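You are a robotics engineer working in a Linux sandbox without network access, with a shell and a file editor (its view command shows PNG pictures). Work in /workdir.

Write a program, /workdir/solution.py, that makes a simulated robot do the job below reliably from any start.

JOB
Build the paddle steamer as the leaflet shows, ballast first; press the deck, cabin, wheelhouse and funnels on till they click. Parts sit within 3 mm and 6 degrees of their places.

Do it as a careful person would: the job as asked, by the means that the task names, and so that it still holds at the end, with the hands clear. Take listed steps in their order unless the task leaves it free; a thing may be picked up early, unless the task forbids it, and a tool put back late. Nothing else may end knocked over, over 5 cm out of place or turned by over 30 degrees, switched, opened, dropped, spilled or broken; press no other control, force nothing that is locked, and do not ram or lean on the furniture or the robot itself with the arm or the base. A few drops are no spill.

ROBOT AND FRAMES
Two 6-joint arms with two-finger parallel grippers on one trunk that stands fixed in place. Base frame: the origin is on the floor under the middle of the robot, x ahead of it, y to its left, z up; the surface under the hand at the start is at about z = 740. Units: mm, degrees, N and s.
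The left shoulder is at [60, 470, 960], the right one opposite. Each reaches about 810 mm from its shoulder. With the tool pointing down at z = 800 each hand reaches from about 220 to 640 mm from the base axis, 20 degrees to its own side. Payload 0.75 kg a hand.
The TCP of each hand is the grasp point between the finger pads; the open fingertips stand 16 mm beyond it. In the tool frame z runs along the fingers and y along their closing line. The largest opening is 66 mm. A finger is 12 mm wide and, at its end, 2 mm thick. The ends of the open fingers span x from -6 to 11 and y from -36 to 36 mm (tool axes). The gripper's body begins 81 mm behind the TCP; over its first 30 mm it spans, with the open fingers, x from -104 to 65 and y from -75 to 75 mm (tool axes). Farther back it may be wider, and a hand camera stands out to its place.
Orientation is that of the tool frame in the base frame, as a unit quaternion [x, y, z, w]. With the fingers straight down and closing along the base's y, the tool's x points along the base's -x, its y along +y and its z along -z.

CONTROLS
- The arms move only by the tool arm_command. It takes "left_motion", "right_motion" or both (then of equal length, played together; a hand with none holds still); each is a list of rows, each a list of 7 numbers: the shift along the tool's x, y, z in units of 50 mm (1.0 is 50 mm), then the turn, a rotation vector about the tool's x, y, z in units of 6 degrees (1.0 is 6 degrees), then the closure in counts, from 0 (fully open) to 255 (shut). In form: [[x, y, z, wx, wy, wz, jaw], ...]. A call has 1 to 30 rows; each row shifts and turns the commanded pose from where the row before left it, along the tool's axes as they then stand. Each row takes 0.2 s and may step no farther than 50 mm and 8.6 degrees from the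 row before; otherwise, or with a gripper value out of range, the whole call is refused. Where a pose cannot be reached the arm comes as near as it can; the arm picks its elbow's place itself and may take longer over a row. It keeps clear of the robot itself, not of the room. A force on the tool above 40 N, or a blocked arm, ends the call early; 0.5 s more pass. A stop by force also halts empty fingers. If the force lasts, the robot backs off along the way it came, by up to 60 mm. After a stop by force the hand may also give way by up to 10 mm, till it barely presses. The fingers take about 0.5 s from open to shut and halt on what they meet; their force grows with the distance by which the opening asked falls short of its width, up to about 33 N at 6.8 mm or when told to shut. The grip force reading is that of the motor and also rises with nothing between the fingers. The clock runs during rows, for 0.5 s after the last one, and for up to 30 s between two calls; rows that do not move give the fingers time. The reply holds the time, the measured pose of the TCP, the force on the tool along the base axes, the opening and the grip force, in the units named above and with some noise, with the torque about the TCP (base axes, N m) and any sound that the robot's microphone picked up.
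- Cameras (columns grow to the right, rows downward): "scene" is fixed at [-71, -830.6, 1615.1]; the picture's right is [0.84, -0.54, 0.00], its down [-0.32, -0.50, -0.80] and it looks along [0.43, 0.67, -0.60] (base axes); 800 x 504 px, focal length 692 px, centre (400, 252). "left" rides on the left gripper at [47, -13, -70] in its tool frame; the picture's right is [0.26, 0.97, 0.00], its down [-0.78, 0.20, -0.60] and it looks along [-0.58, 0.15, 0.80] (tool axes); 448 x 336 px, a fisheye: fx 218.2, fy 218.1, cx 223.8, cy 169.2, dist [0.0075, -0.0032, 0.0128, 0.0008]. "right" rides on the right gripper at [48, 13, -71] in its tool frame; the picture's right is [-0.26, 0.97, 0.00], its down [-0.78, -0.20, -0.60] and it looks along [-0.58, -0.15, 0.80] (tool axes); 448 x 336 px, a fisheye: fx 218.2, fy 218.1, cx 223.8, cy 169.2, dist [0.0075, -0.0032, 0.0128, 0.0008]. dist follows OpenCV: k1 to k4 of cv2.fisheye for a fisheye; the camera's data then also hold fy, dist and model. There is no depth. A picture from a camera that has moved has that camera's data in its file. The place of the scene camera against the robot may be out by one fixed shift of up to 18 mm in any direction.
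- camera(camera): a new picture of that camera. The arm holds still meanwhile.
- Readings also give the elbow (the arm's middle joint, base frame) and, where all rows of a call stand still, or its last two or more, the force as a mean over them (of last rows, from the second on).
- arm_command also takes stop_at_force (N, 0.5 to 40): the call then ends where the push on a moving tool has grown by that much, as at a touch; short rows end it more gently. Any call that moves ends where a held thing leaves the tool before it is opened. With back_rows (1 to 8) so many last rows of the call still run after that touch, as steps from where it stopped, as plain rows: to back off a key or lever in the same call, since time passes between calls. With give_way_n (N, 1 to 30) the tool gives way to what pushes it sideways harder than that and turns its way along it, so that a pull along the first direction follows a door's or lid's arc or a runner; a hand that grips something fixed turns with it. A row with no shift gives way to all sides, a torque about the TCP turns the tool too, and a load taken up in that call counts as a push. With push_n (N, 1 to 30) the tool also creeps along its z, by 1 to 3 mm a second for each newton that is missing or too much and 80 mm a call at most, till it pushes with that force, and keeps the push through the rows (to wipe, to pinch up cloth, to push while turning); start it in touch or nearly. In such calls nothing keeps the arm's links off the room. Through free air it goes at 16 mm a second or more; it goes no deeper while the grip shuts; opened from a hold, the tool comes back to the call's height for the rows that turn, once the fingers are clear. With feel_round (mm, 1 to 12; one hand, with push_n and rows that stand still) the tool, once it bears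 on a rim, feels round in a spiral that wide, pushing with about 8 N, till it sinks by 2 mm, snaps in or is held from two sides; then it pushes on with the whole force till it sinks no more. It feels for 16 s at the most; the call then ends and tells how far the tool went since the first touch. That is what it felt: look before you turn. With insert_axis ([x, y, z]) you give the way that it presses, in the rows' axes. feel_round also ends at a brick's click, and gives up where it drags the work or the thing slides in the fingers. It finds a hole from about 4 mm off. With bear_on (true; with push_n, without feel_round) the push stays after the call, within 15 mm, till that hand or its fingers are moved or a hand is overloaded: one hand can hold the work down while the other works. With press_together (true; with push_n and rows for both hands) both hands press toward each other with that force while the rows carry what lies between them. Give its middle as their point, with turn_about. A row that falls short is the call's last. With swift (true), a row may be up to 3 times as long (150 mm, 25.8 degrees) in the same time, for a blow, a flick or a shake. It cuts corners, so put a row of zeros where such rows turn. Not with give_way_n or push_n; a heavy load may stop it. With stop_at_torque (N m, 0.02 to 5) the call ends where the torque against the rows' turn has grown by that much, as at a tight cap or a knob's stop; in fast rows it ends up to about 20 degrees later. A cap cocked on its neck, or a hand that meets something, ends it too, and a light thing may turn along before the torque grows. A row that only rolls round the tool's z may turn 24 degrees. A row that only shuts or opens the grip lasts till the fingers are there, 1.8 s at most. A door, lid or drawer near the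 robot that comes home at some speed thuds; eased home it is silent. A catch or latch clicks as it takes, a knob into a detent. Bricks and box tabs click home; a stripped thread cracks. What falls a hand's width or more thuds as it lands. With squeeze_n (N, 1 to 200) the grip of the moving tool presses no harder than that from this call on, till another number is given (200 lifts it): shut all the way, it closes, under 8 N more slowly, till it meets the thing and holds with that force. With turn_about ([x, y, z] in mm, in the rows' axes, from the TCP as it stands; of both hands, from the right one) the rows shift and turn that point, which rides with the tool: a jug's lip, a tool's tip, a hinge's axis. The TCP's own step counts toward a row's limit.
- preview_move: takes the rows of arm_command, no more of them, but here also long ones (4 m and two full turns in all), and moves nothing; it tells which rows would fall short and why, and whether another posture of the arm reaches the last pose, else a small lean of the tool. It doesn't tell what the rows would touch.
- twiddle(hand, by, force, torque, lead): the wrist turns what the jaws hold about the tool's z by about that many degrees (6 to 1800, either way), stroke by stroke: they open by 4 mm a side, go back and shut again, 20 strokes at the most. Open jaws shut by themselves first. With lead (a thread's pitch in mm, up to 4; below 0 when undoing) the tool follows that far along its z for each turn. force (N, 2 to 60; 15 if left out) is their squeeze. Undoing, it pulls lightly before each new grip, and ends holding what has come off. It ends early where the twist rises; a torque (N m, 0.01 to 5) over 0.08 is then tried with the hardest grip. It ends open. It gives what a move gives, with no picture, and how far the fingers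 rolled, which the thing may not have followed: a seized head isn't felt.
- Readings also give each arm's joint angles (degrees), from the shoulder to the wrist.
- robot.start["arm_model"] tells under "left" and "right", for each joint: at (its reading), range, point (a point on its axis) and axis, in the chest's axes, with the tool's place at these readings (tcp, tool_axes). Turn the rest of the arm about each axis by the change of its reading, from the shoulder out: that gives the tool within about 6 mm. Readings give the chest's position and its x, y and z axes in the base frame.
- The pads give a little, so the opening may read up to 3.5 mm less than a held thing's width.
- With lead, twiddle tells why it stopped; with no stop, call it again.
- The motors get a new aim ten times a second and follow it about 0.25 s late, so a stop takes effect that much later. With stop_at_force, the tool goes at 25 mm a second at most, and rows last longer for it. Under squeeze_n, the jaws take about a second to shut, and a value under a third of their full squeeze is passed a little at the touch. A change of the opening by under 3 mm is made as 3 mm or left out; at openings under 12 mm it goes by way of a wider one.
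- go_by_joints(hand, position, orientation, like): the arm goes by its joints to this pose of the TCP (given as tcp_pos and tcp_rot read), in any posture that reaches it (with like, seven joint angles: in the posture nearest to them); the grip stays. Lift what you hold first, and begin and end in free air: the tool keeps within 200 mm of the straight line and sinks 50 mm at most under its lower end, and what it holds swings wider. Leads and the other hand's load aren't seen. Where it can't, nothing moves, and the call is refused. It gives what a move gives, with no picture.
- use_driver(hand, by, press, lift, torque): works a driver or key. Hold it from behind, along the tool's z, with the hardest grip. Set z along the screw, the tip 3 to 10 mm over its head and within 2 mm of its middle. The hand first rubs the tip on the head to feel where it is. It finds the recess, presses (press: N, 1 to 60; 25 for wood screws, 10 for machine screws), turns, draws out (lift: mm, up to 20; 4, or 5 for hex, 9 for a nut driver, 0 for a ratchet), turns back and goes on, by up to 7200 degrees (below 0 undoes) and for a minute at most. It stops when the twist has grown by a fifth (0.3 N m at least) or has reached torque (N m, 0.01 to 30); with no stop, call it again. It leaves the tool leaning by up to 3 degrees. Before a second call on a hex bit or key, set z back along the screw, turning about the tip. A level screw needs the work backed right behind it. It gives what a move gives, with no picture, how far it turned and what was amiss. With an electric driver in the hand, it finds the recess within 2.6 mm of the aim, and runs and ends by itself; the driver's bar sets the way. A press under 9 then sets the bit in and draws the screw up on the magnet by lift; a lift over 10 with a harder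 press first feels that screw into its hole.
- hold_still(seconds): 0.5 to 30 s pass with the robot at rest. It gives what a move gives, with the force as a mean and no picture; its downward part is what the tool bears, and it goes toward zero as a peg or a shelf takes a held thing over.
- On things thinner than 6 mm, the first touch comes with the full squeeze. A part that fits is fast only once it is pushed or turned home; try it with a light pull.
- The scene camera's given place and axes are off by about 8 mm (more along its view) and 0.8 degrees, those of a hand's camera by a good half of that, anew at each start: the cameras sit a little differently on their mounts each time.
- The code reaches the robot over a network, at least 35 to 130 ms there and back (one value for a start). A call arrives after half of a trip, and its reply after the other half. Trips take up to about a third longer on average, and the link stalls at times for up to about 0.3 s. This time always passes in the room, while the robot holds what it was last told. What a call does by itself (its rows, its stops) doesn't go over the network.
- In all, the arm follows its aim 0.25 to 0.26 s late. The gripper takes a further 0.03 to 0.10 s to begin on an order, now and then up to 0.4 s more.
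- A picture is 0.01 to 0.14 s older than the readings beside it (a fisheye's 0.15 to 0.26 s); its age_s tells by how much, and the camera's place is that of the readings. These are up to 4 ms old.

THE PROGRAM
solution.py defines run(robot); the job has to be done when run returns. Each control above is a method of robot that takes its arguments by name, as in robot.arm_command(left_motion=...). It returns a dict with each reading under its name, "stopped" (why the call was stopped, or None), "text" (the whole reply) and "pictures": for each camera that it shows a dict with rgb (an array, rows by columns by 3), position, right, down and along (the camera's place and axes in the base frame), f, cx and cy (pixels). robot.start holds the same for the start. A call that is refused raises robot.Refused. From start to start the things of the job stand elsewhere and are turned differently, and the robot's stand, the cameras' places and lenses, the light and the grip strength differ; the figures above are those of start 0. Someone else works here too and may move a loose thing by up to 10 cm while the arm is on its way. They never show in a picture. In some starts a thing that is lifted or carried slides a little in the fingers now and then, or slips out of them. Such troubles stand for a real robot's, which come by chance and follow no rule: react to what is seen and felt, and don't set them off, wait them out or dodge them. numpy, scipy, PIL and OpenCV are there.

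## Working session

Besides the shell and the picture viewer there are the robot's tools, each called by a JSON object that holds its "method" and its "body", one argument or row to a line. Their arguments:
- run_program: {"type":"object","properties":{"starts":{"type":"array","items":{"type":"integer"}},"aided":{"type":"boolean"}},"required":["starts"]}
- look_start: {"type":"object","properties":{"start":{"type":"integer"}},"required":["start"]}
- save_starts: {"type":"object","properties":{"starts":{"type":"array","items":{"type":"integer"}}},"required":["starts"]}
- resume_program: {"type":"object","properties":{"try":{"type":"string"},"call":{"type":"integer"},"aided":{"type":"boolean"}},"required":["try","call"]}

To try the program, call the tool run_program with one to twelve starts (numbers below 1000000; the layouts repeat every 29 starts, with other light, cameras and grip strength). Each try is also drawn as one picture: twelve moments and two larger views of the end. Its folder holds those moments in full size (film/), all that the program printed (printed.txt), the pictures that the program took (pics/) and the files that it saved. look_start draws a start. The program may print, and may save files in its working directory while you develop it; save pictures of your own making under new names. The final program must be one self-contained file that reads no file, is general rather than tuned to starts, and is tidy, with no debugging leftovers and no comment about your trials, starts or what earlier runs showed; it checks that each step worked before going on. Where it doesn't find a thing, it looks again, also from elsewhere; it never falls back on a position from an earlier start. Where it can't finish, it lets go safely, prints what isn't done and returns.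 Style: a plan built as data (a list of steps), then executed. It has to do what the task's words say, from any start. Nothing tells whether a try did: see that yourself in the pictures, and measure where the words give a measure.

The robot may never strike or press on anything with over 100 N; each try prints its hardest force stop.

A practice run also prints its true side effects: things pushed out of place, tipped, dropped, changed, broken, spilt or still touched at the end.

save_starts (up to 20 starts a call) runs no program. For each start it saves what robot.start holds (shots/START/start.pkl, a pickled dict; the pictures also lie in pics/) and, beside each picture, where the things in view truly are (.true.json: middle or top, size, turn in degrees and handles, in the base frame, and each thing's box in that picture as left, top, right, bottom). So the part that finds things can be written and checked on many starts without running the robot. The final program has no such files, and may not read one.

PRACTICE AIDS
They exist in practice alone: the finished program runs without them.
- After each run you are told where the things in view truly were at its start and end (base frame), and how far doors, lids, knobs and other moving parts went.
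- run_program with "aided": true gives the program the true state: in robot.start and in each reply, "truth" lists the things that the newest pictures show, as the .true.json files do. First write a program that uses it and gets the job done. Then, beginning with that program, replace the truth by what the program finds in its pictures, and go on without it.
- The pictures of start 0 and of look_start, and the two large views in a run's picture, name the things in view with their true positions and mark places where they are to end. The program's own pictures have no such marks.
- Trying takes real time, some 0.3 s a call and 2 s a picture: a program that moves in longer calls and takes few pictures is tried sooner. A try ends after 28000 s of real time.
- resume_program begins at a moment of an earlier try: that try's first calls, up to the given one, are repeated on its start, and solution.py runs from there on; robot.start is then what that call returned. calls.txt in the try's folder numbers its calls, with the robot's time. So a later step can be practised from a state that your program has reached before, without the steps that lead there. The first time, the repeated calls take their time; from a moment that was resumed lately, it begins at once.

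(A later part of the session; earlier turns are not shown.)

View /workdir/v/leaf0.png

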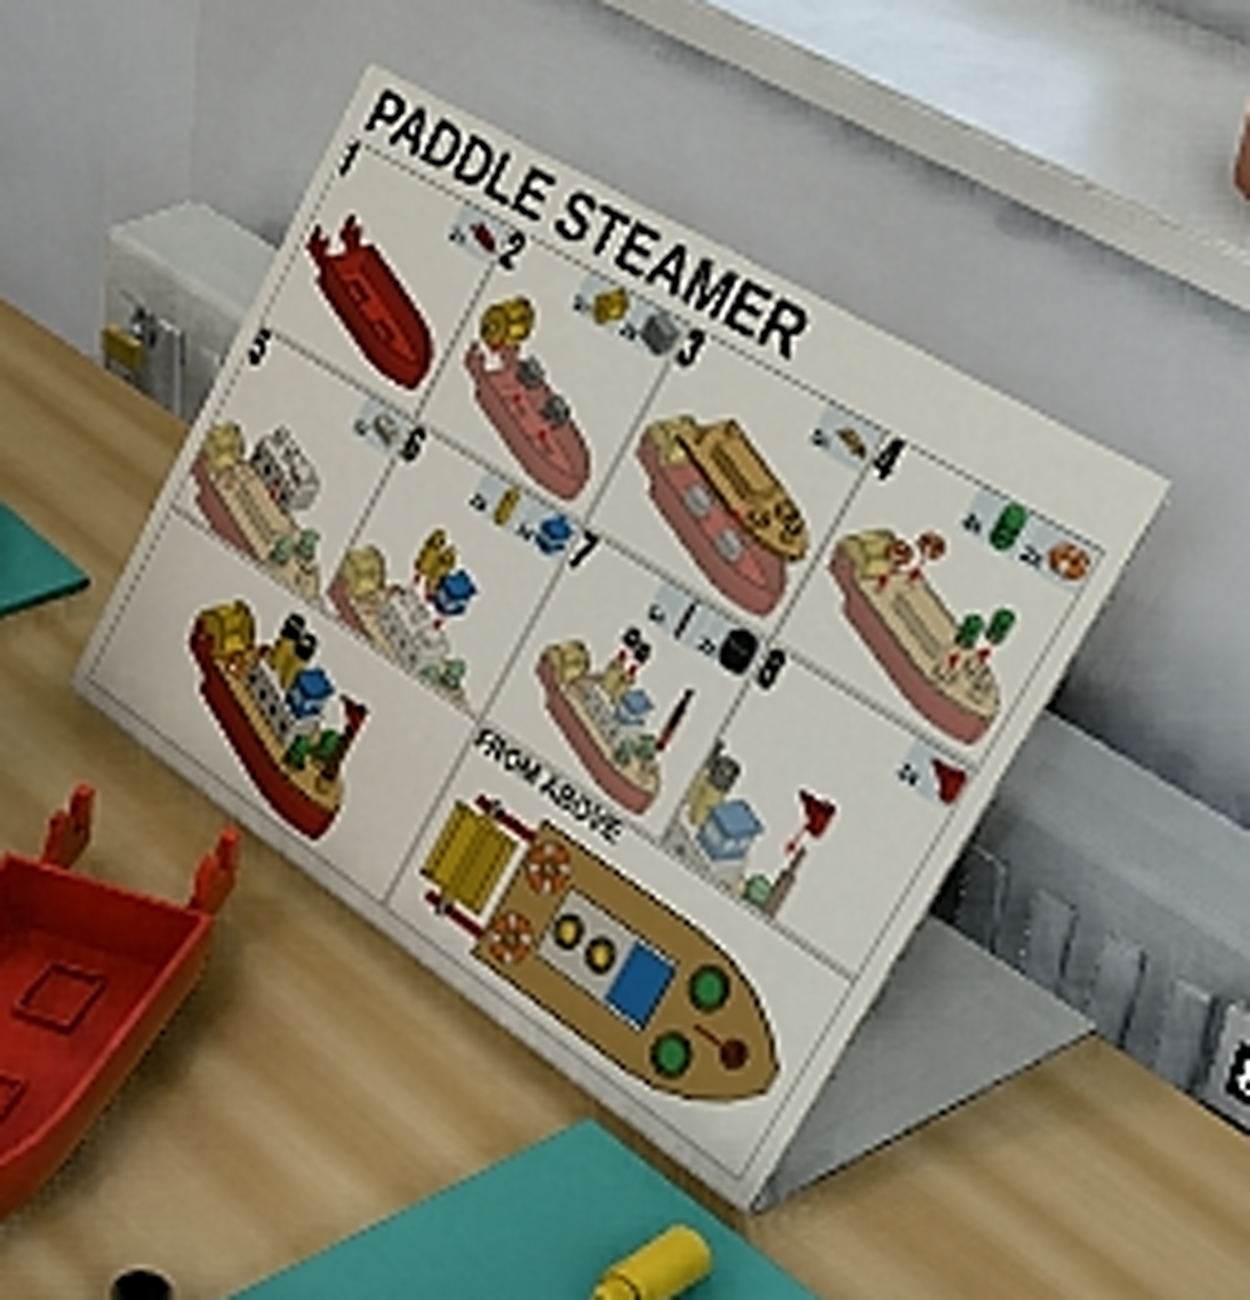

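View /workdir/v/scenes0.png

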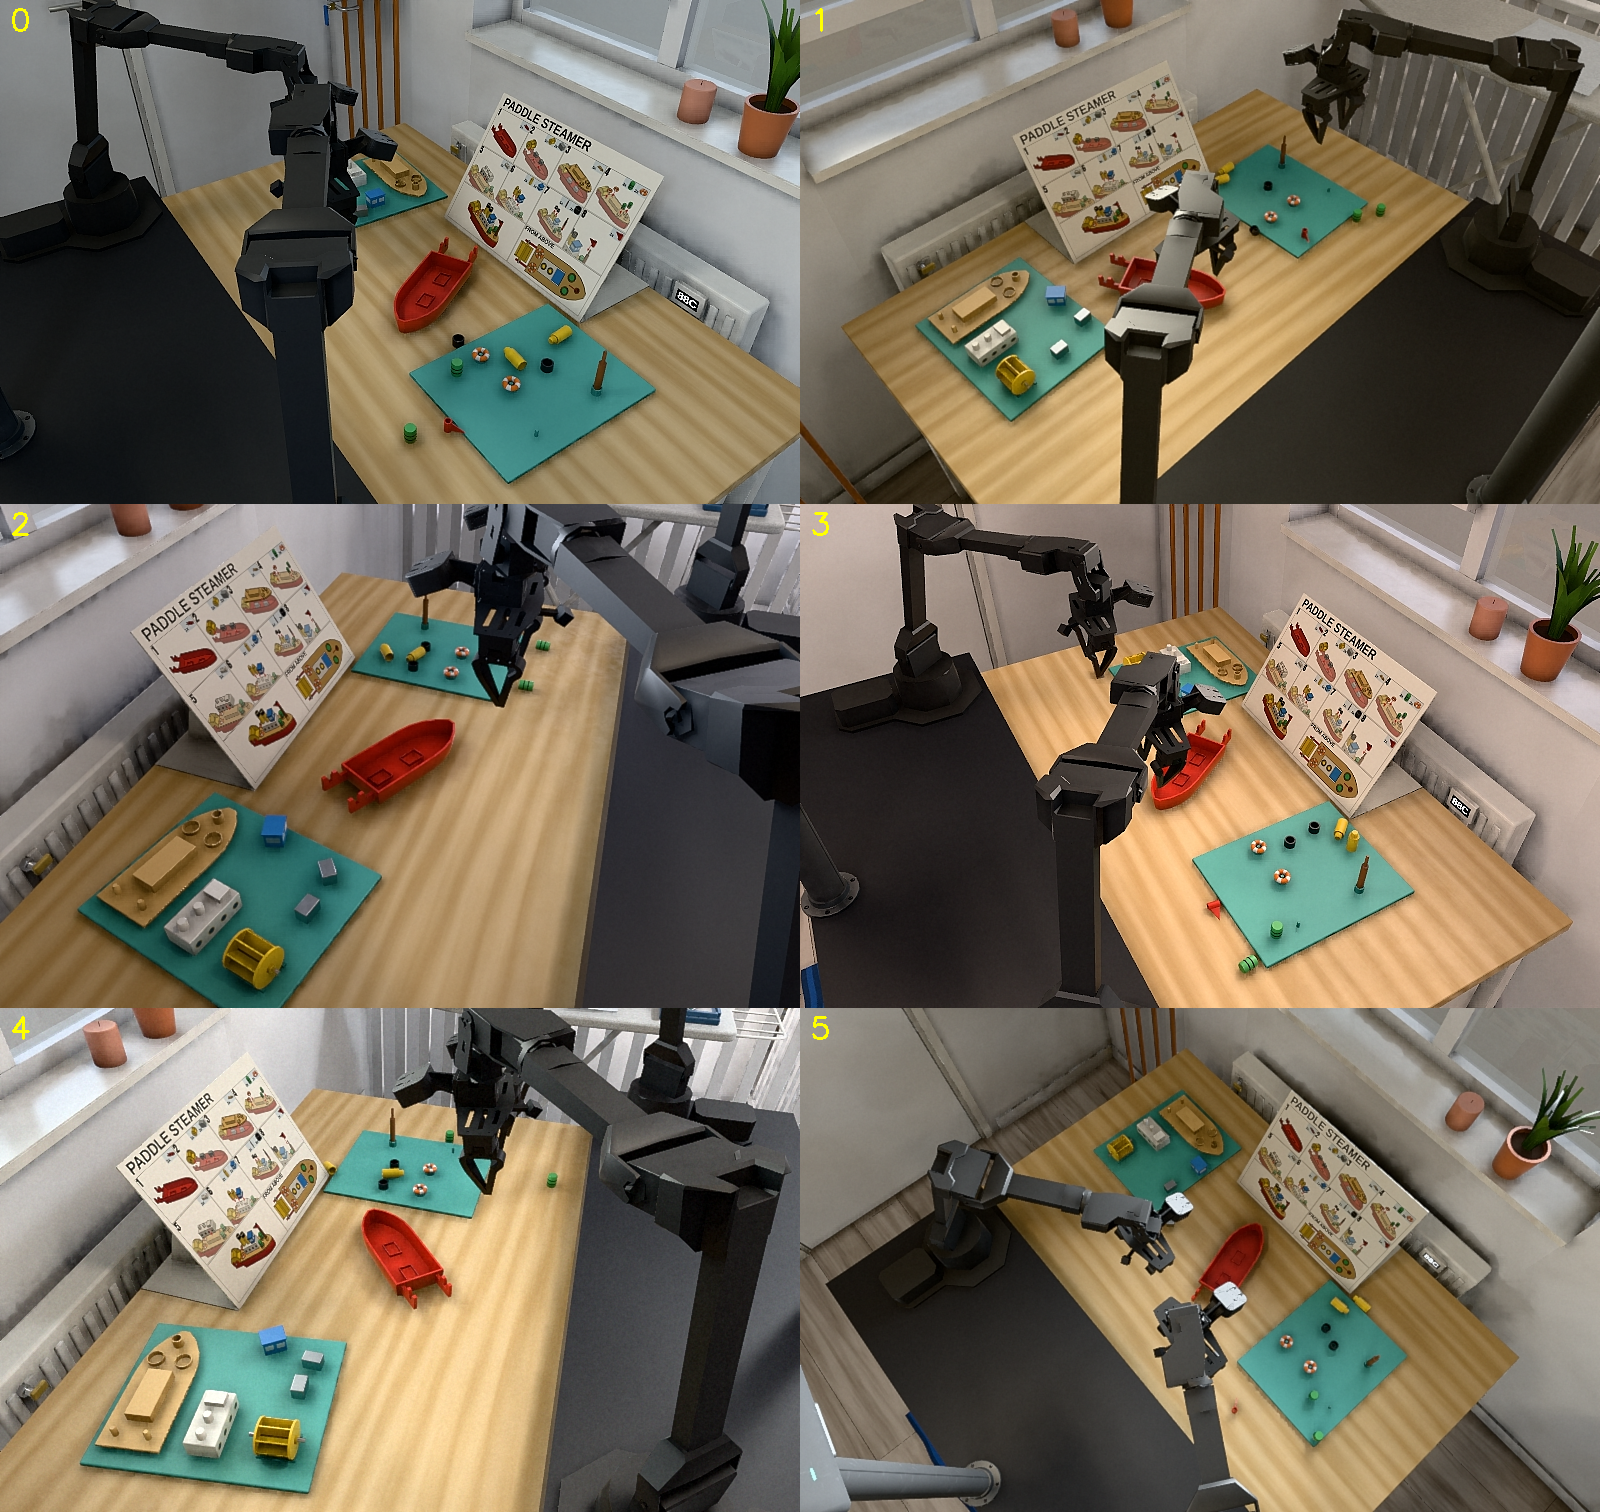

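```bash
cd /workdir && cat > tab.py <<'E'
import json, glob, collections, pickle, numpy as np
allt={}
for s in range(29):
    T=[]
    for c in ('scene','left','right'):
        for t in json.load(open(f'shots/{s}/pics/000_{c}.true.json'))['things']:
            k={a:b for a,b in t.items() if a!='box'}
            if k not in T: T.append(k)
    allt[s]=T
pickle.dump(allt,open('allt.pkl','wb'))
names=sorted({t['name'] for T in allt.values() for t in T})
for n in names:
    print('==',n)
    for s in range(29):
        print(s,' | '.join(f"{[int(x) for x in t['centre']]} y{t['yaw']:.0f} t{t['tilt']}"+(str({a:b for a,b in t.items() if a not in('name','centre','size','yaw','tilt','foot_top_z')}) if len(t)>6 else '') for t in allt[s] if t['name']==n), end=' ;; ' if s%2==0 else '\n')
    print({tuple(t['size']) for T in allt.values() for t in T if t['name']==n})
E
python3 tab.py
```

```text
== ballast block
0 [508, 385, 758] y-94 t0 | [558, 307, 758] y-20 t0 ;; 1 [534, 275, 758] y-87 t0 | [567, 194, 758] y97 t0
2 [523, 294, 758] y-102 t0 | [524, 231, 758] y-52 t0 ;; 3 [460, 494, 750] y-99 t0 | [521, 324, 758] y86 t0
4 [540, 338, 758] y-81 t0 | [540, 286, 758] y3 t0 ;; 5 [559, 309, 758] y174 t0 | [498, 236, 750] y45 t0
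6 [518, 399, 758] y-98 t0 | [547, 312, 758] y109 t0 ;; 7 [518, 299, 758] y-84 t0 | [525, 230, 758] y-84 t0
8 [494, 348, 758] y-7 t0 | [491, 298, 756] y39 t22 ;; 9 [498, 360, 758] y-106 t0 | [515, 300, 758] y17 t0
10 [529, 337, 758] y-91 t0 | [528, 267, 758] y-91 t0 ;; 11 [548, 250, 758] y-78 t0 | [551, 175, 758] y-104 t0
12 [494, 423, 750] y156 t90 | [510, 170, 758] y-90 t0 ;; 13 [564, 289, 758] y-162 t0 | [502, 231, 750] y-48 t0
14 [634, 287, 758] y-18 t0 | [572, 288, 758] y74 t0 ;; 15 [598, 198, 758] y-157 t0 | [493, 132, 755] y48 t18
16 [521, 113, 750] y-151 t90 | [555, 172, 758] y-2 t0 ;; 17 [456, 497, 750] y50 t0 | [530, 273, 758] y-90 t0
18 [504, 369, 758] y-86 t0 | [518, 288, 758] y64 t0 ;; 19 [559, 278, 758] y-176 t0 | [496, 262, 758] y-74 t0
20 [506, 220, 750] y176 t0 | [529, 283, 758] y-141 t0 ;; 21 [520, 279, 758] y-99 t0 | [508, 161, 750] y1 t0
22 [534, 406, 758] y-105 t0 | [548, 323, 758] y-38 t0 ;; 23 [557, 332, 758] y-149 t0 | [534, 263, 750] y-170 t90
24 [514, 275, 758] y-89 t0 | [515, 205, 758] y-89 t0 ;; 25 [540, 276, 758] y137 t0 | [518, 504, 756] y-54 t23
26 [536, 374, 758] y-99 t0 | [502, 280, 758] y-45 t0 ;; 27 [484, 422, 750] y-28 t90 | [501, 156, 758] y-154 t0
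28 [496, 327, 758] y-92 t0 | [500, 237, 758] y-101 t0 ;; {(30.0, 20.0, 21.0)}
== funnel top
0 [496, -137, 747] y-128 t0 | [580, -275, 755] y-90 t0 ;; 1 [500, -241, 752] y-159 t29 | [580, -375, 755] y-90 t0
2 [577, -304, 755] y-91 t0 | [576, -384, 755] y-91 t0 ;; 3 [561, -211, 755] y116 t0 | [624, -203, 755] y151 t0
4 [580, -195, 755] y-90 t0 | [580, -275, 755] y-90 t0 ;; 5 [597, -233, 755] y80 t0 | [580, -275, 755] y-90 t0
6 [580, -195, 755] y-90 t0 | [609, -232, 755] y-4 t0 ;; 7 [678, -260, 755] y60 t0 | [576, -250, 755] y-140 t0
8 [563, -231, 755] y-42 t0 | [618, -227, 755] y-88 t0 ;; 9 [580, -245, 755] y-90 t0 | [542, -277, 755] y-168 t0
10 [611, -195, 755] y105 t0 | [575, -238, 755] y-5 t0 ;; 11 [669, -329, 755] y91 t0 | [609, -336, 755] y47 t0
12 [635, -341, 755] y97 t0 | [617, -297, 755] y-108 t0 ;; 13 [565, -217, 755] y-117 t0 | [580, -275, 755] y-90 t0
14 [580, -195, 755] y-90 t0 | [580, -275, 755] y-90 t0 ;; 15 [580, -295, 755] y-90 t0 | [561, -333, 755] y-138 t0
16 [573, -328, 755] y-9 t0 | [515, -241, 752] y-66 t29 ;; 17 [551, -195, 755] y111 t0 | [517, -237, 755] y-179 t0
18 [655, -238, 755] y-172 t0 | [598, -229, 755] y122 t0 ;; 19 [580, -195, 755] y-90 t0 | [493, -155, 755] y-92 t0
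20 [617, -232, 755] y166 t0 | [546, -234, 755] y-89 t0 ;; 21 [627, -319, 755] y177 t0 | [665, -307, 755] y1 t0
22 [580, -195, 755] y-90 t0 | [580, -275, 755] y-90 t0 ;; 23 [580, -195, 755] y-90 t0 | [582, -237, 755] y111 t0
24 [578, -331, 755] y68 t0 | [623, -332, 755] y-59 t0 ;; 25 [544, -219, 755] y-145 t0 | [580, -275, 755] y-90 t0
26 [516, -156, 755] y-87 t0 | [580, -275, 755] y-90 t0 ;; 27 [607, -336, 755] y132 t0 | [506, -241, 752] y-137 t28
28 [541, -274, 755] y101 t0 | [499, -191, 752] y134 t29 ;; {(22.0, 22.0, 15.0)}
== paddle wheel
0 [519, 481, 774] y-94 t3 ;; 1 [534, 371, 774] y-87 t3
2 [548, 387, 774] y-102 t3 ;; 3 [543, 446, 774] y-90 t3
4 [530, 434, 774] y-81 t3 ;; 5 [528, 482, 774] y-91 t3
6 [536, 494, 774] y-98 t3 ;; 7 [513, 396, 774] y-84 t3
8 [543, 501, 774] y-103 t3 ;; 9 [529, 451, 774] y-106 t3
10 [535, 434, 774] y-91 t3 ;; 11 [532, 345, 774] y-78 t3
12 [515, 336, 774] y-90 t3 ;; 13 [547, 443, 774] y-84 t3
14 [525, 448, 774] y-93 t3 ;; 15 [500, 337, 774] y-73 t3
16 [527, 341, 774] y-91 t3 ;; 17 [535, 440, 774] y-90 t3
18 [503, 465, 774] y-86 t3 ;; 19 [540, 458, 774] y-96 t3
20 [515, 436, 774] y-90 t3 ;; 21 [540, 373, 774] y-99 t3
22 [563, 498, 774] y-105 t3 ;; 23 [447, 521, 765] y-46 t34
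24 [518, 371, 774] y-89 t3 ;; 25 [552, 440, 774] y-86 t3
26 [556, 468, 774] y-99 t3 ;; 27 [515, 336, 774] y-90 t3
28 [505, 423, 774] y-92 t3 ;; {(52.0, 78.0, 52.0)}
== steamer cabin
0 [618, 458, 770] y-94 t0 ;; 1 [635, 360, 770] y-87 t0
2 [642, 351, 770] y-102 t0 ;; 3 [643, 430, 770] y-90 t0
4 [631, 433, 770] y-81 t0 ;; 5 [628, 465, 770] y-91 t0
6 [633, 463, 770] y-98 t0 ;; 7 [614, 390, 770] y-84 t0
8 [636, 463, 770] y-103 t0 ;; 9 [621, 408, 770] y-106 t0
10 [473, 508, 766] y-169 t11 ;; 11 [633, 350, 770] y-78 t0
12 [615, 320, 770] y-90 t0 ;; 13 [648, 436, 770] y-84 t0
14 [624, 427, 770] y-93 t0 ;; 15 [600, 351, 770] y-73 t0
16 [627, 322, 770] y-91 t0 ;; 17 [635, 424, 770] y-90 t0
18 [604, 456, 770] y-86 t0 ;; 19 [638, 432, 770] y-96 t0
20 [615, 420, 770] y-90 t0 ;; 21 [636, 341, 770] y-99 t0
22 [656, 457, 770] y-105 t0 ;; 23 [637, 464, 770] y-93 t0
24 [618, 357, 770] y-89 t0 ;; 25 [653, 430, 770] y-86 t0
26 [652, 437, 770] y-99 t0 ;; 27 [615, 320, 770] y-90 t0
28 [604, 403, 770] y-92 t0 ;; {(88.0, 46.0, 44.0)}
== steamer deck
0 [719, 394, 761] y-94 t0 ;; 1 [743, 308, 761] y-87 t0
2 [734, 274, 761] y-102 t0 ;; 3 [749, 373, 761] y-90 t0
4 [744, 393, 761] y-81 t0 ;; 5 [732, 406, 761] y-91 t0
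6 [729, 392, 761] y-98 t0 ;; 7 [724, 345, 761] y-84 t0
8 [726, 385, 761] y-103 t0 ;; 9 [707, 325, 761] y-106 t0
10 [739, 358, 761] y-91 t0 ;; 11 [748, 317, 761] y-78 t0
12 [720, 263, 761] y-90 t0 ;; 13 [758, 390, 761] y-84 t0
14 [727, 365, 761] y-93 t0 ;; 15 [717, 328, 761] y-73 t0
16 [730, 262, 761] y-91 t0 ;; 17 [740, 367, 761] y-90 t0
18 [712, 406, 761] y-86 t0 ;; 19 [737, 364, 761] y-96 t0
20 [720, 363, 761] y-90 t0 ;; 21 [731, 269, 761] y-99 t0
22 [743, 375, 761] y-105 t0 ;; 23 [739, 402, 761] y-93 t0
24 [724, 302, 761] y-89 t0 ;; 25 [762, 379, 761] y-86 t0
26 [747, 364, 761] y-99 t0 ;; 27 [720, 263, 761] y-90 t0
28 [707, 342, 761] y-92 t0 ;; {(214.0, 92.0, 26.0)}
== steamer funnel
0 [646, -236, 758] y-175 t90 ;; 1 [694, -344, 758] y95 t90
2 [647, -334, 758] y-56 t90 ;; 3 [663, -234, 758] y-112 t90
4 [572, -238, 758] y-69 t90 ;; 5 [663, -217, 758] y-93 t90
6 [662, -232, 758] y-31 t90 ;; 7 [633, -286, 758] y-100 t90
8 [498, -121, 750] y107 t90 ;; 9 [660, -245, 771] y-90 t0
10 [679, -208, 758] y72 t90 ;; 11 [561, -327, 758] y112 t90
12 [660, -295, 771] y-90 t0 ;; 13 [669, -231, 758] y-132 t90
14 [625, -206, 758] y85 t90 ;; 15 [632, -297, 758] y122 t90
16 [615, -297, 758] y-166 t90 ;; 17 [673, -224, 758] y-114 t90 | [625, -231, 758] y-107 t90
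18 [544, -196, 758] y-99 t90 ;; 19 [680, -224, 758] y-171 t90
20 [681, -215, 758] y72 t90 ;; 21 [544, -325, 758] y63 t90
22 [663, -227, 758] y-178 t90 ;; 23 [660, -195, 771] y-90 t0
24 [660, -295, 771] y-90 t0 ;; 25 [623, -197, 758] y17 t90
26 [574, -202, 758] y-47 t90 ;; 27 [695, -341, 758] y166 t90
28 [667, -256, 758] y-165 t90 ;; {(20.0, 20.0, 46.0)}
== toy barrel
0 [308, -262, 754] y124 t0 | [446, -198, 762] y-27 t0 ;; 1 [340, -498, 754] y-79 t0 | [367, -445, 754] y-153 t0
2 [342, -481, 750] y-94 t90 | [349, -322, 750] y92 t90 ;; 3 [427, -366, 762] y57 t0 | [355, -392, 750] y-83 t90
4 [491, -424, 754] y88 t0 | [241, -314, 754] y51 t0 ;; 5 [402, -397, 762] y-163 t0 | [458, -327, 762] y-117 t0
6 [277, -297, 754] y80 t0 | [433, -388, 762] y-145 t0 ;; 7 [499, -447, 762] y-82 t0 | [365, -465, 754] y61 t0
8 [341, -193, 754] y0 t0 | [264, -261, 754] y73 t0 ;; 9 [470, -395, 762] y-17 t0 | [349, -396, 750] y-90 t90
10 [457, -215, 762] y55 t0 | [466, -409, 762] y-54 t0 ;; 11 [345, -329, 754] y14 t0 | [458, -460, 762] y-47 t0
12 [455, -318, 762] y24 t0 | [392, -401, 762] y-38 t0 ;; 13 [505, -431, 754] y-98 t0 | [437, -318, 762] y150 t0
14 [442, -229, 762] y-54 t0 | [360, -320, 750] y-92 t90 ;; 15 [417, -357, 762] y-116 t0 | [337, -522, 754] y-47 t0
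16 [400, -335, 762] y-111 t0 | [412, -428, 762] y-39 t0 ;; 17 [266, -204, 754] y-120 t0
18 [487, -365, 762] y-70 t0 | [446, -256, 762] y167 t0 ;; 19 [447, -188, 762] y111 t0 | [460, -433, 754] y-38 t0
20 [418, -332, 762] y37 t0 | [366, -279, 754] y-143 t0 ;; 21 [444, -460, 762] y-125 t0 | [425, -525, 754] y25 t0
22 [391, -406, 762] y-78 t0 | [443, -428, 754] y-154 t0 ;; 23 [365, -190, 754] y51 t0 | [404, -387, 762] y-89 t0
24 [351, -531, 754] y-179 t0 | [432, -534, 754] y78 t0 ;; 25 [404, -208, 762] y50 t0 | [364, -336, 754] y-36 t0
26 [244, -255, 754] y-11 t0 | [280, -205, 754] y-101 t0 ;; 27 [228, -401, 754] y-13 t0 | [285, -289, 754] y155 t0
28 [420, -454, 762] y-126 t0 | [329, -290, 754] y42 t0 ;; {(20.0, 20.0, 28.0)}
== toy lifebuoy
0 [500, -195, 760] y-90 t0 | [500, -275, 760] y-90 t0 ;; 1 [500, -295, 760] y-90 t0 | [500, -375, 760] y-90 t0
2 [497, -303, 760] y-91 t0 | [496, -383, 760] y-91 t0 ;; 3 [500, -195, 760] y-90 t0 | [500, -275, 760] y-90 t0
4 [500, -195, 760] y-90 t0 | [500, -275, 760] y-90 t0 ;; 5 [500, -195, 760] y-90 t0 | [500, -275, 760] y-90 t0
6 [500, -195, 760] y-90 t0 | [500, -275, 760] y-90 t0 ;; 7 [500, -245, 760] y-90 t0 | [500, -325, 760] y-90 t0
8 [500, -195, 760] y-90 t0 | [500, -275, 760] y-90 t0 ;; 9 [500, -245, 760] y-90 t0 | [500, -325, 760] y-90 t0
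10 [500, -195, 760] y-90 t0 | [500, -275, 760] y-90 t0 ;; 11 [500, -295, 760] y-90 t0 | [500, -375, 760] y-90 t0
12 [500, -295, 760] y-90 t0 | [500, -375, 760] y-90 t0 ;; 13 [500, -195, 760] y-90 t0 | [500, -275, 760] y-90 t0
14 [500, -195, 760] y-90 t0 | [500, -275, 760] y-90 t0 ;; 15 [500, -295, 760] y-90 t0 | [500, -375, 760] y-90 t0
16 [500, -295, 760] y-90 t0 | [500, -375, 760] y-90 t0 ;; 17 [500, -195, 760] y-90 t0 | [500, -275, 760] y-90 t0
18 [500, -195, 760] y-90 t0 | [500, -275, 760] y-90 t0 ;; 19 [500, -195, 760] y-90 t0 | [500, -275, 760] y-90 t0
20 [500, -195, 760] y-90 t0 | [500, -275, 760] y-90 t0 ;; 21 [500, -295, 760] y-90 t0 | [500, -375, 760] y-90 t0
22 [500, -195, 760] y-90 t0 | [500, -275, 760] y-90 t0 ;; 23 [500, -195, 760] y-90 t0 | [500, -275, 760] y-90 t0
24 [500, -295, 760] y-90 t0 | [500, -375, 760] y-90 t0 ;; 25 [500, -195, 760] y-90 t0 | [500, -275, 760] y-90 t0
26 [500, -195, 760] y-90 t0 | [500, -275, 760] y-90 t0 ;; 27 [500, -295, 760] y-90 t0 | [500, -375, 760] y-90 t0
28 [500, -245, 760] y-90 t0 | [500, -325, 760] y-90 t0 ;; {(30.0, 30.0, 10.0)}
== toy mast
0 [610, -360, 796] y-90 t0 ;; 1 [610, -460, 796] y-90 t0
2 [605, -469, 796] y-91 t0 ;; 3 [610, -360, 796] y-90 t0
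4 [610, -360, 796] y-90 t0 ;; 5 [610, -360, 796] y-90 t0
6 [610, -360, 796] y-90 t0 ;; 7 [610, -410, 796] y-90 t0
8 [610, -360, 796] y-90 t0 ;; 9 [610, -410, 796] y-90 t0
10 [610, -360, 796] y-90 t0 ;; 11 [610, -460, 796] y-90 t0
12 [610, -460, 796] y-90 t0 ;; 13 [610, -360, 796] y-90 t0
14 [610, -360, 796] y-90 t0 ;; 15 [610, -460, 796] y-90 t0
16 [610, -460, 796] y-90 t0 ;; 17 [610, -360, 796] y-90 t0
18 [610, -360, 796] y-90 t0 ;; 19 [610, -360, 796] y-90 t0
20 [610, -360, 796] y-90 t0 ;; 21 [610, -460, 796] y-90 t0
22 [610, -360, 796] y-90 t0 ;; 23 [610, -360, 796] y-90 t0
24 [610, -460, 796] y-90 t0 ;; 25 [610, -360, 796] y-90 t0
26 [610, -360, 796] y-90 t0 ;; 27 [610, -460, 796] y-90 t0
28 [610, -410, 796] y-90 t0 ;; {(12.0, 12.0, 96.0)}
== toy pennant
0 [372, -291, 751] y117 t0 ;; 1 [402, -303, 759] y-32 t0
2 [434, -382, 759] y5 t0 ;; 3 [363, -273, 744] y82 t90
4 [433, -338, 759] y-169 t0 ;; 5 [309, -225, 751] y-144 t0
6 [219, -200, 751] y-177 t0 ;; 7 [368, -344, 751] y-116 t0
8 [511, -423, 751] y176 t0 ;; 9 [459, -249, 759] y89 t0
10 [393, -324, 759] y-25 t0 ;; 11 [392, -461, 759] y-153 t0
12 [366, -481, 744] y-104 t90 ;; 13 [387, -389, 759] y-66 t0
14 [444, -296, 759] y40 t0 ;; 15 [311, -337, 751] y144 t0
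16 [206, -289, 751] y13 t0 ;; 17 [370, -387, 751] y-104 t0
18 [427, -387, 759] y-52 t0 ;; 19 [390, -441, 744] y42 t90
20 [475, -342, 759] y86 t0 ;; 21 [393, -380, 759] y-96 t0
22 [381, -237, 759] y-81 t0 ;; 23 [411, -441, 751] y73 t0
24 [316, -348, 751] y-40 t0 ;; 25 [316, -310, 751] y9 t0
26 [446, -194, 759] y144 t0 ;; 27 [437, -468, 759] y-79 t0
28 [239, -280, 751] y-114 t0 ;; {(36.0, 12.0, 22.0)}
== toy steamer hull
0 [540, 2, 760] y-152 t0 ;; 1 [519, 18, 760] y-150 t0
2 [509, -18, 760] y-118 t0 ;; 3 [490, 67, 760] y-148 t0
4 [482, 13, 760] y-48 t0 ;; 5 [531, 35, 760] y16 t0
6 [553, 100, 760] y100 t0 ;; 7 [548, -12, 760] y-69 t0
8 [517, 13, 760] y29 t0 ;; 9 [495, 39, 760] y-10 t0
10 [476, 96, 760] y-168 t0 ;; 11 [507, -98, 760] y-158 t0
12 [456, -116, 760] y-28 t0 ;; 13 [533, 25, 760] y139 t0
14 [534, 1, 760] y2 t0 ;; 15 [520, -12, 760] y-19 t0
16 [470, -73, 760] y104 t0 ;; 17 [473, 66, 760] y90 t0
18 [484, 31, 760] y-8 t0 ;; 19 [506, 73, 760] y-33 t0
20 [505, 11, 760] y-162 t0 ;; 21 [495, -101, 760] y168 t0
22 [470, 30, 760] y88 t0 ;; 23 [523, 105, 760] y-50 t0
24 [477, 6, 760] y37 t0 ;; 25 [491, 86, 760] y12 t0
26 [468, 57, 760] y50 t0 ;; 27 [471, -71, 760] y-30 t0
28 [469, 11, 760] y114 t0 ;; {(262.0, 92.0, 41.0)}
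== wheelhouse
0 [609, 328, 763] y-94 t0 ;; 1 [645, 200, 763] y-42 t0
2 [625, 192, 763] y18 t0 ;; 3 [612, 288, 763] y25 t0
4 [614, 270, 763] y-53 t0 ;; 5 [656, 305, 763] y-3 t0
6 [485, 278, 758] y-107 t17 ;; 7 [575, 225, 763] y-124 t0
8 [610, 319, 763] y112 t0 ;; 9 [585, 268, 763] y158 t0
10 [603, 271, 763] y119 t0 ;; 11 [661, 223, 763] y-78 t0
12 [615, 190, 763] y-90 t0 ;; 13 [647, 271, 763] y-110 t0
14 [510, 236, 760] y-1 t19 ;; 15 [639, 227, 763] y-73 t0
16 [638, 159, 763] y103 t0 ;; 17 [597, 276, 763] y-149 t0
18 [584, 309, 763] y173 t0 ;; 19 [447, 509, 755] y-152 t0
20 [471, 509, 760] y51 t14 ;; 21 [615, 213, 763] y-99 t0
22 [623, 331, 763] y-105 t0 ;; 23 [647, 308, 763] y47 t0
24 [627, 202, 763] y73 t0 ;; 25 [657, 269, 763] y-4 t0
26 [632, 308, 763] y-99 t0 ;; 27 [595, 176, 763] y46 t0
28 [611, 251, 763] y-173 t0 ;; {(31.0, 39.0, 30.0)}
```

View /workdir/v/scenes6.png

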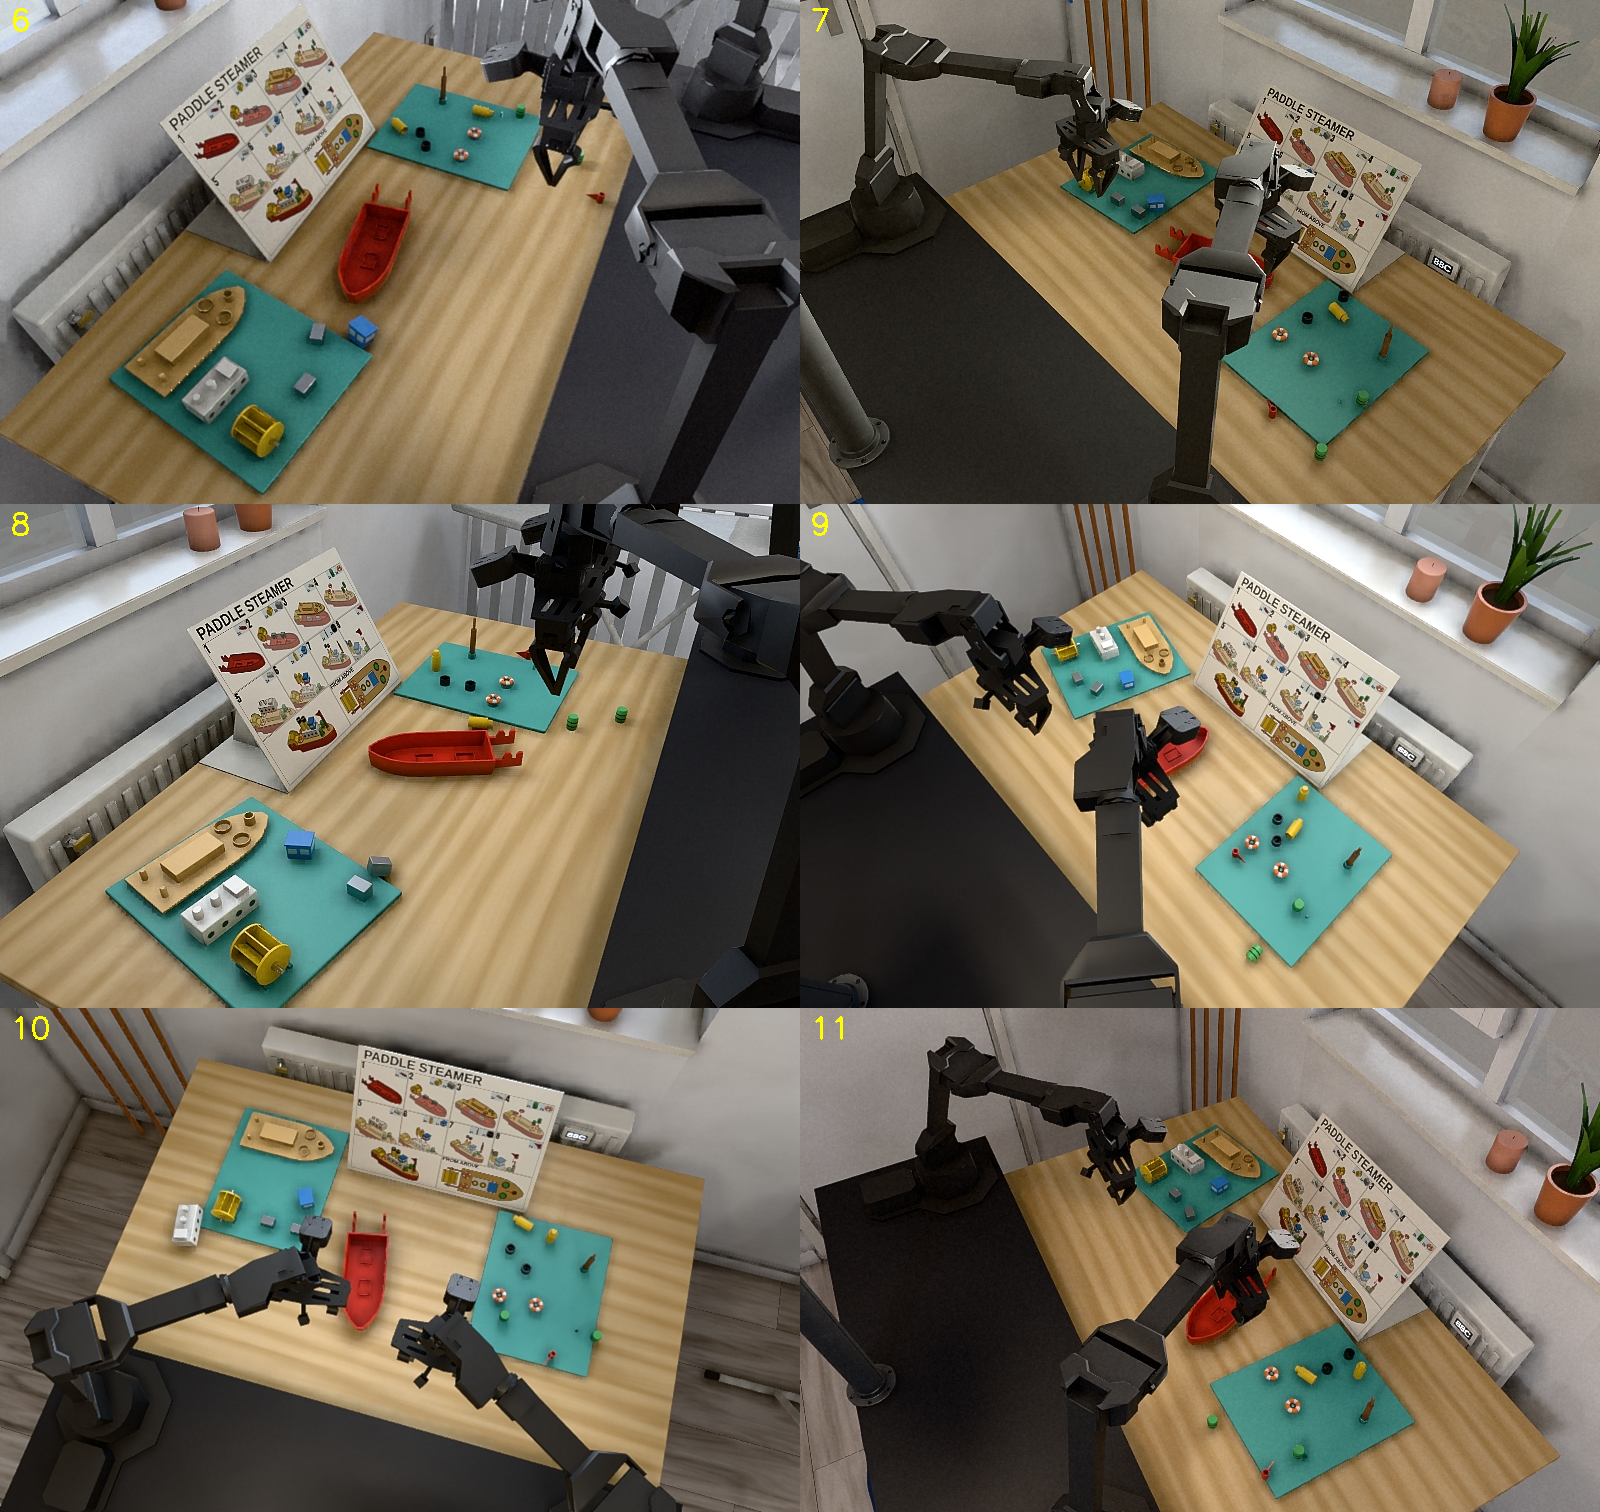

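```bash
cd /workdir && cat > solution.py <<'E'
import numpy as np, time, os, pickle, sys
from scipy.spatial.transform import Rotation as Rot
def pose(r,h):
    return np.array(r[h+'_tcp_pos'],float), Rot.from_quat(r[h+'_tcp_rot']).as_matrix()
def rows_to(p0,R0,p1,R1,jaw,step=30,ang=7):
    w=Rot.from_matrix(R0.T@R1).as_rotvec()
    n=int(max(1,np.ceil(np.linalg.norm(p1-p0)/step),np.ceil(np.degrees(np.linalg.norm(w))/ang)))
    out=[]
    for i in range(n):
        R=R0@Rot.from_rotvec(w*i/n).as_matrix()
        out.append([*(R.T@(p1-p0)/n/50),*(np.degrees(w)/n/6),jaw])
    return [[float(x) for x in r] for r in out]
def down(yaw,tilt=0):
    D=np.array([[-1,0,0],[0,1,0],[0,0,-1.]])
    return Rot.from_euler('z',yaw,degrees=True).as_matrix()@D@Rot.from_euler('y',tilt,degrees=True).as_matrix()
def run(robot):
    print(os.getcwd(), os.listdir('.'), os.path.exists('/workdir/tab.py'), os.cpu_count(), sys.version)
    t=time.time(); a=np.random.rand(1000,1000); a@a; print('mm',time.time()-t)
    print([m for m in dir(robot) if not m.startswith('_')])
    r=robot.start
    cmd={h:pose(r,h) for h in ('left','right')}
    def go(h,p,R,jaw=0):
        t=time.time()
        rows=rows_to(*cmd[h],np.array(p,float),R,jaw)
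        r=robot.arm_command(**{h+'_motion':rows})
        cmd[h]=(np.array(p,float),R)
        q,S=pose(r,h)
        print(h,p,len(rows),'err',np.round(q-p,1),np.round(np.degrees(Rot.from_matrix(S@R.T).as_rotvec()),2),r['stopped'],r['time'],r[h+'_force'],list(r['pictures']),round(time.time()-t,2))
        return r
    def pic(h):
        t=time.time(); r=robot.camera(camera=h); print('pic',round(time.time()-t,2),r.get('time'),list(r.keys())); return r
    r=go('right',[350,-300,950],down(0)); print(r['text'])
    r=pic('right'); print(r['text'])
    r=go('left',[540,0,900],down(0))
    pic('left')
    r=go('left',[540,0,830],down(0))
    pic('left')
    r=go('left',[600,60,900],down(0,-70))
    pic('left')
    r=go('left',[600,-60,900],down(0,-70))
    pic('left')
    r=go('left',[560,300,900],down(0))
    pic('left')
    r=go('left',[560,400,850],down(0))
    pic('left')
    r=go('left',[680,400,850],down(0))
    pic('left')
    r=go('right',[540,-240,830],down(0))
    pic('right')
    r=go('right',[380,-290,820],down(0))
    pic('right')
    r=robot.preview_move(right_motion=[[0,0,-1,0,0,0,0]]); print(r['text'])
    r=robot.hold_still(seconds=1); print(r['text'])
E
```

```text
(no output)
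```

{"method": "run_program", "body": {
  "starts": [0],
  "aided": true
}}

```text
start 0: the program ran to its end; ended at 22 s after 22 calls; force stops 0; side effects: none; picture: runs/003_start0/film.png
truly, at the start (base frame, mm): toy steamer hull middle [540.0, 2.0, 760.0], turned -152.0 degrees; ballast block middle [508.0, 385.0, 758.0], turned -94.0 degrees; ballast block middle [558.0, 307.0, 758.0], turned -20.0 degrees; paddle wheel middle [519.0, 481.0, 774.0], turned -94.0 degrees; funnel top middle [496.0, -137.0, 747.0], turned -128.0 degrees; toy lifebuoy middle [500.0, -195.0, 760.0], turned -90.0 degrees; toy barrel middle [308.0, -262.0, 754.0], turned 124.0 degrees; funnel top middle [580.0, -275.0, 755.0], turned -90.0 degrees; toy lifebuoy middle [500.0, -275.0, 760.0], turned -90.0 degrees; toy barrel middle [446.0, -198.0, 762.0], turned -27.0 degrees; toy mast middle [610.0, -360.0, 796.0], turned -90.0 degrees; toy pennant middle [372.0, -291.0, 751.0], turned 117.0 degrees; steamer deck middle [719.0, 394.0, 761.0], turned -94.0 degrees; steamer cabin middle [618.0, 458.0, 770.0], turned -94.0 degrees; wheelhouse middle [609.0, 328.0, 763.0], turned -94.0 degrees; steamer funnel middle [646.0, -236.0, 758.0], turned -175.0 degrees
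truly, at the end (base frame, mm): toy steamer hull middle [540.0, 2.0, 760.0], turned -152.0 degrees; ballast block middle [508.0, 385.0, 758.0], turned -94.0 degrees; ballast block middle [558.0, 307.0, 758.0], turned -20.0 degrees; paddle wheel middle [519.0, 481.0, 774.0], turned -94.0 degrees; toy barrel middle [308.0, -262.0, 754.0], turned 124.0 degrees; funnel top middle [580.0, -275.0, 755.0], turned -90.0 degrees; toy lifebuoy middle [500.0, -275.0, 760.0], turned -90.0 degrees; toy barrel middle [446.0, -198.0, 762.0], turned -27.0 degrees; toy mast middle [610.0, -360.0, 796.0], turned -90.0 degrees; toy pennant middle [372.0, -291.0, 751.0], turned 117.0 degrees; steamer deck middle [719.0, 394.0, 761.0], turned -94.0 degrees; steamer cabin middle [618.0, 458.0, 770.0], turned -94.0 degrees; wheelhouse middle [609.0, 328.0, 763.0], turned -94.0 degrees; steamer funnel middle [646.0, -238.0, 758.0], turned -85.0 degrees; steamer funnel middle [535.0, -313.0, 758.0], turned 177.0 degrees; large toy parts board middle [619.0, 403.0, 746.0], turned -94.0 degrees
40.0, 1259.9]
right joints allow a turn about the tool's z of: [140.0, -200.0]
chest position: [-0.0, 0.1, 959.9]
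chest axes: [[1.0, 0.0, 0.0], [0.0, 1.0, 0.0], [0.0, 0.0, 1.0]]
pic 0.93 None ['stopped', 'text', 'taken', 'truth', 'pictures']
taken
left [540, 0, 900] 9 err [-62.6  74.3  39.3] [0.46 0.46 0.  ] None 4.2 [-3.3, 3.0, -0.9] [] 1.52
pic 0.63 None ['stopped', 'text', 'taken', 'truth', 'pictures']
left [540, 0, 830] 3 err [-64.4  74.5  27.7] [1.15 1.15 0.  ] None 5.5 [5.5, -5.3, 0.1] [] 0.96
pic 0.79 None ['stopped', 'text', 'taken', 'truth', 'pictures']
left [600, 60, 900] 11 err [-64.2  71.7  34.4] [0.28 1.1  0.2 ] None 8.3 [1.4, -1.6, 0.2] [] 2.09
pic 0.85 None ['stopped', 'text', 'taken', 'truth', 'pictures']
left [600, -60, 900] 4 err [-65.5  74.7  37.6] [ 0.64  0.62 -0.11] None 9.8 [-2.3, 3.2, 0.6] [] 1.12
pic 0.61 None ['stopped', 'text', 'taken', 'truth', 'pictures']
left [560, 300, 900] 13 err [-67.5  71.6  39.8] [-0.23  0.34  0.23] None 13.1 [-3.0, 1.4, 0.1] [] 2.46
pic 0.81 None ['stopped', 'text', 'taken', 'truth', 'pictures']
left [560, 400, 850] 4 err [-63.1  70.9  44.2] [-0.46 -0.34  0.23] None 14.6 [1.0, -0.5, 1.1] [] 1.08
pic 0.61 None ['stopped', 'text', 'taken', 'truth', 'pictures']
left [680, 400, 850] 4 err [-68.1  71.2  37.1] [-0.57  0.8  -0.11] None 16.1 [-4.6, 0.0, -0.4] [] 1.2
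pic 0.73 None ['stopped', 'text', 'taken', 'truth', 'pictures']
right [540, -240, 830] 8 err [-4.2  3.6 -1.1] [0.34 0.8  0.11] None 18.3 [-3.7, -2.2, -0.4] [] 1.66
pic 0.8 None ['stopped', 'text', 'taken', 'truth', 'pictures']
right [380, -290, 820] 6 err [ 1.3  1.8 -3.2] [0.23 0.92 0.23] None 20.2 [2.1, 0.3, -1.6] [] 1.64
pic 0.6 None ['stopped', 'text', 'taken', 'truth', 'pictures']
every row is in reach
time: 21.9
left_tcp_pos: [613.5, 471.3, 888.1]
left_tcp_rot: [0.001, 1.0, -0.005, -0.005]
left_force: [-3.8, -1.0, -0.9]
left_mean force: [-4.42, -0.15, -0.11]
left_torque: [0.04, 0.01, 0.0]
left_finger_gap: 66.0
left_finger_force: 0.0
left_joint angles: [-0.3, 46.3, 0.0, 50.6, 0.6, 83.8, -0.5]
left_elbow: [318.2, 472.0, 1124.1]
right_tcp_pos: [380.4, -288.6, 816.5]
right_tcp_rot: [-0.002, 1.0, 0.002, -0.008]
right_force: [3.2, 0.9, 0.0]
right_mean force: [2.64, 1.05, -1.09]
right_torque: [-0.03, 0.01, 0.06]
right_finger_gap: 66.0
right_finger_force: 0.0
right_joint angles: [29.2, 19.0, 0.0, 114.8, 0.9, 46.8, 28.3]
right_elbow: [195.1, -394.9, 1224.0]
chest position: [-0.0, 0.1, 959.9]
chest axes: [[1.0, 0.0, 0.0], [0.0, 1.0, 0.0], [0.0, 0.0, 1.0]]
```

```bash
cd /workdir && ls -R runs | head -60; head -c 2500 runs/003_start0/printed.txt; cat runs/003_start0/calls.txt | cut -c1-200 | head -30
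```

```text
runs:
003_start0

runs/003_start0:
calls.txt
film
film.png
pics
printed.txt
solution.py

runs/003_start0/film:
00_0s.png
01_0s.png
02_5s.png
03_5s.png
04_5s.png
05_13s.png
06_13s.png
07_18s.png
08_18s.png
09_18s.png
10_22s.png
11_22s.png

runs/003_start0/pics:
000_left.json
000_left.png
000_right.json
000_right.png
000_scene.json
000_scene.png
002_right.json
002_right.png
004_left.json
004_left.png
007_left.json
007_left.png
009_left.json
009_left.png
011_left.json
011_left.png
014_left.json
014_left.png
016_left.json
016_left.png
018_left.json
018_left.png
021_right.json
021_right.png
023_right.json
023_right.png
/workdir/runs/003_start0 ['.link', 'solution.py', 'printed.txt', 'pics'] True 2 3.13.15 (main, Aug  5 2026, 12:25:43) [GCC 15.3.0]
mm 0.04885435104370117
['Refused', 'start']
right [350, -300, 950] 8 err [-0.1  1.8 -1.6] [0.23 0.69 0.  ] None 2.2 [2.3, 2.0, -1.0] [] 1.84
time: 2.2
left_tcp_pos: [375.5, 183.3, 997.0]
left_tcp_rot: [0.002, 1.0, 0.009, -0.007]
left_force: [-0.2, -0.6, -0.5]
left_torque: [-0.02, 0.0, -0.01]
left_finger_gap: 66.0
left_finger_force: 0.1
left_joint angles: [42.3, 14.6, 0.0, 82.8, -0.1, 83.9, 42.1]
left_elbow: [159.2, 380.1, 1234.9]
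right_tcp_pos: [349.9, -298.2, 948.4]
right_tcp_rot: [0.0, 1.0, 0.002, -0.006]
right_force: [2.3, 2.0, -1.0]
right_torque: [-0.02, 0.02, -0.01]
right_finger_gap: 66.0
right_finger_force: 0.1
right_joint angles: [30.3, 0.1, 0.0, 111.7, 0.6, 68.6, 30.1]
right_elbow: [112.0, -440.0, 1259.9]
right joints allow a turn about the tool's z of: [140.0, -200.0]
chest position: [-0.0, 0.1, 959.9]
chest axes: [[1.0, 0.0, 0.0], [0.0, 1.0, 0.0], [0.0, 0.0, 1.0]]
pic 0.93 None ['stopped', 'text', 'taken', 'truth', 'pictures']
taken
left [540, 0, 900] 9 err [-62.6  74.3  39.3] [0.46 0.46 0.  ] None 4.2 [-3.3, 3.0, -0.9] [] 1.52
pic 0.63 None ['stopped', 'text', 'taken', 'truth', 'pictures']
left [540, 0, 830] 3 err [-64.4  74.5  27.7] [1.15 1.15 0.  ] None 5.5 [5.5, -5.3, 0.1] [] 0.96
pic 0.79 None ['stopped', 'text', 'taken', 'truth', 'pictures']
left [600, 60, 900] 11 err [-64.2  71.7  34.4] [0.28 1.1  0.2 ] None 8.3 [1.4, -1.6, 0.2] [] 2.09
pic 0.85 None ['stopped', 'text', 'taken', 'truth', 'pictures']
left [600, -60, 900] 4 err [-65.5  74.7  37.6] [ 0.64  0.62 -0.11] None 9.8 [-2.3, 3.2, 0.6] [] 1.12
pic 0.61 None ['stopped', 'text', 'taken', 'truth', 'pictures']
left [560, 300, 900] 13 err [-67.5  71.6  39.8] [-0.23  0.34  0.23] None 13.1 [-3.0, 1.4, 0.1] [] 2.46
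pic 0.81 None ['stopped', 'text', 'taken', 'truth', 'pictures']
left [560, 400, 850] 4 err [-63.1  70.9  44.2] [-0.46 -0.34  0.23] None 14.6 [1.0, -0.5, 1.1] [] 1.08
pic 0.61 None ['stopped', 'text', 'taken', 'truth', 'pictures']
left [680, 400, 850] 4 err [-68.1  71.2  37.1] [-0.57  0.8  -0.11] None 16.1 [-4.6, 0.0, -0.4] [] 1.2
pic 0.73 None ['stopped', 'text', 'taken', 'truth', 'pictures']
right [540, -240, 830] 8 err [-4.2  3.6 -1.1] [0.34 0.8  0.11] None 18.3 [-3.7, -2.2, -0.4] [] 1.66
pic 0.8 None ['stopped', 'text', 'taken', 'truth', 'pictures']
right [380, -290, 820] 6 err [ 1.3  1.8 -3.2] [0.23 0.92 0.23] None 20.2 [2.1, 0.3, -1.6] [] 1.64
pic 1 2.2 s arm_command
2 2.3 s camera
3 4.2 s arm_command
4 4.3 s camera
5 5.5 s arm_command
6 5.5 s camera
7 8.3 s arm_command
8 8.4 s camera
9 9.8 s arm_command
10 9.9 s camera
11 13.1 s arm_command
12 13.2 s camera
13 14.6 s arm_command
14 14.7 s camera
15 16.1 s arm_command
16 16.1 s camera
17 18.3 s arm_command
18 18.4 s camera
19 20.2 s arm_command
20 20.3 s camera
21 20.4 s preview_move
22 21.9 s hold_still
```

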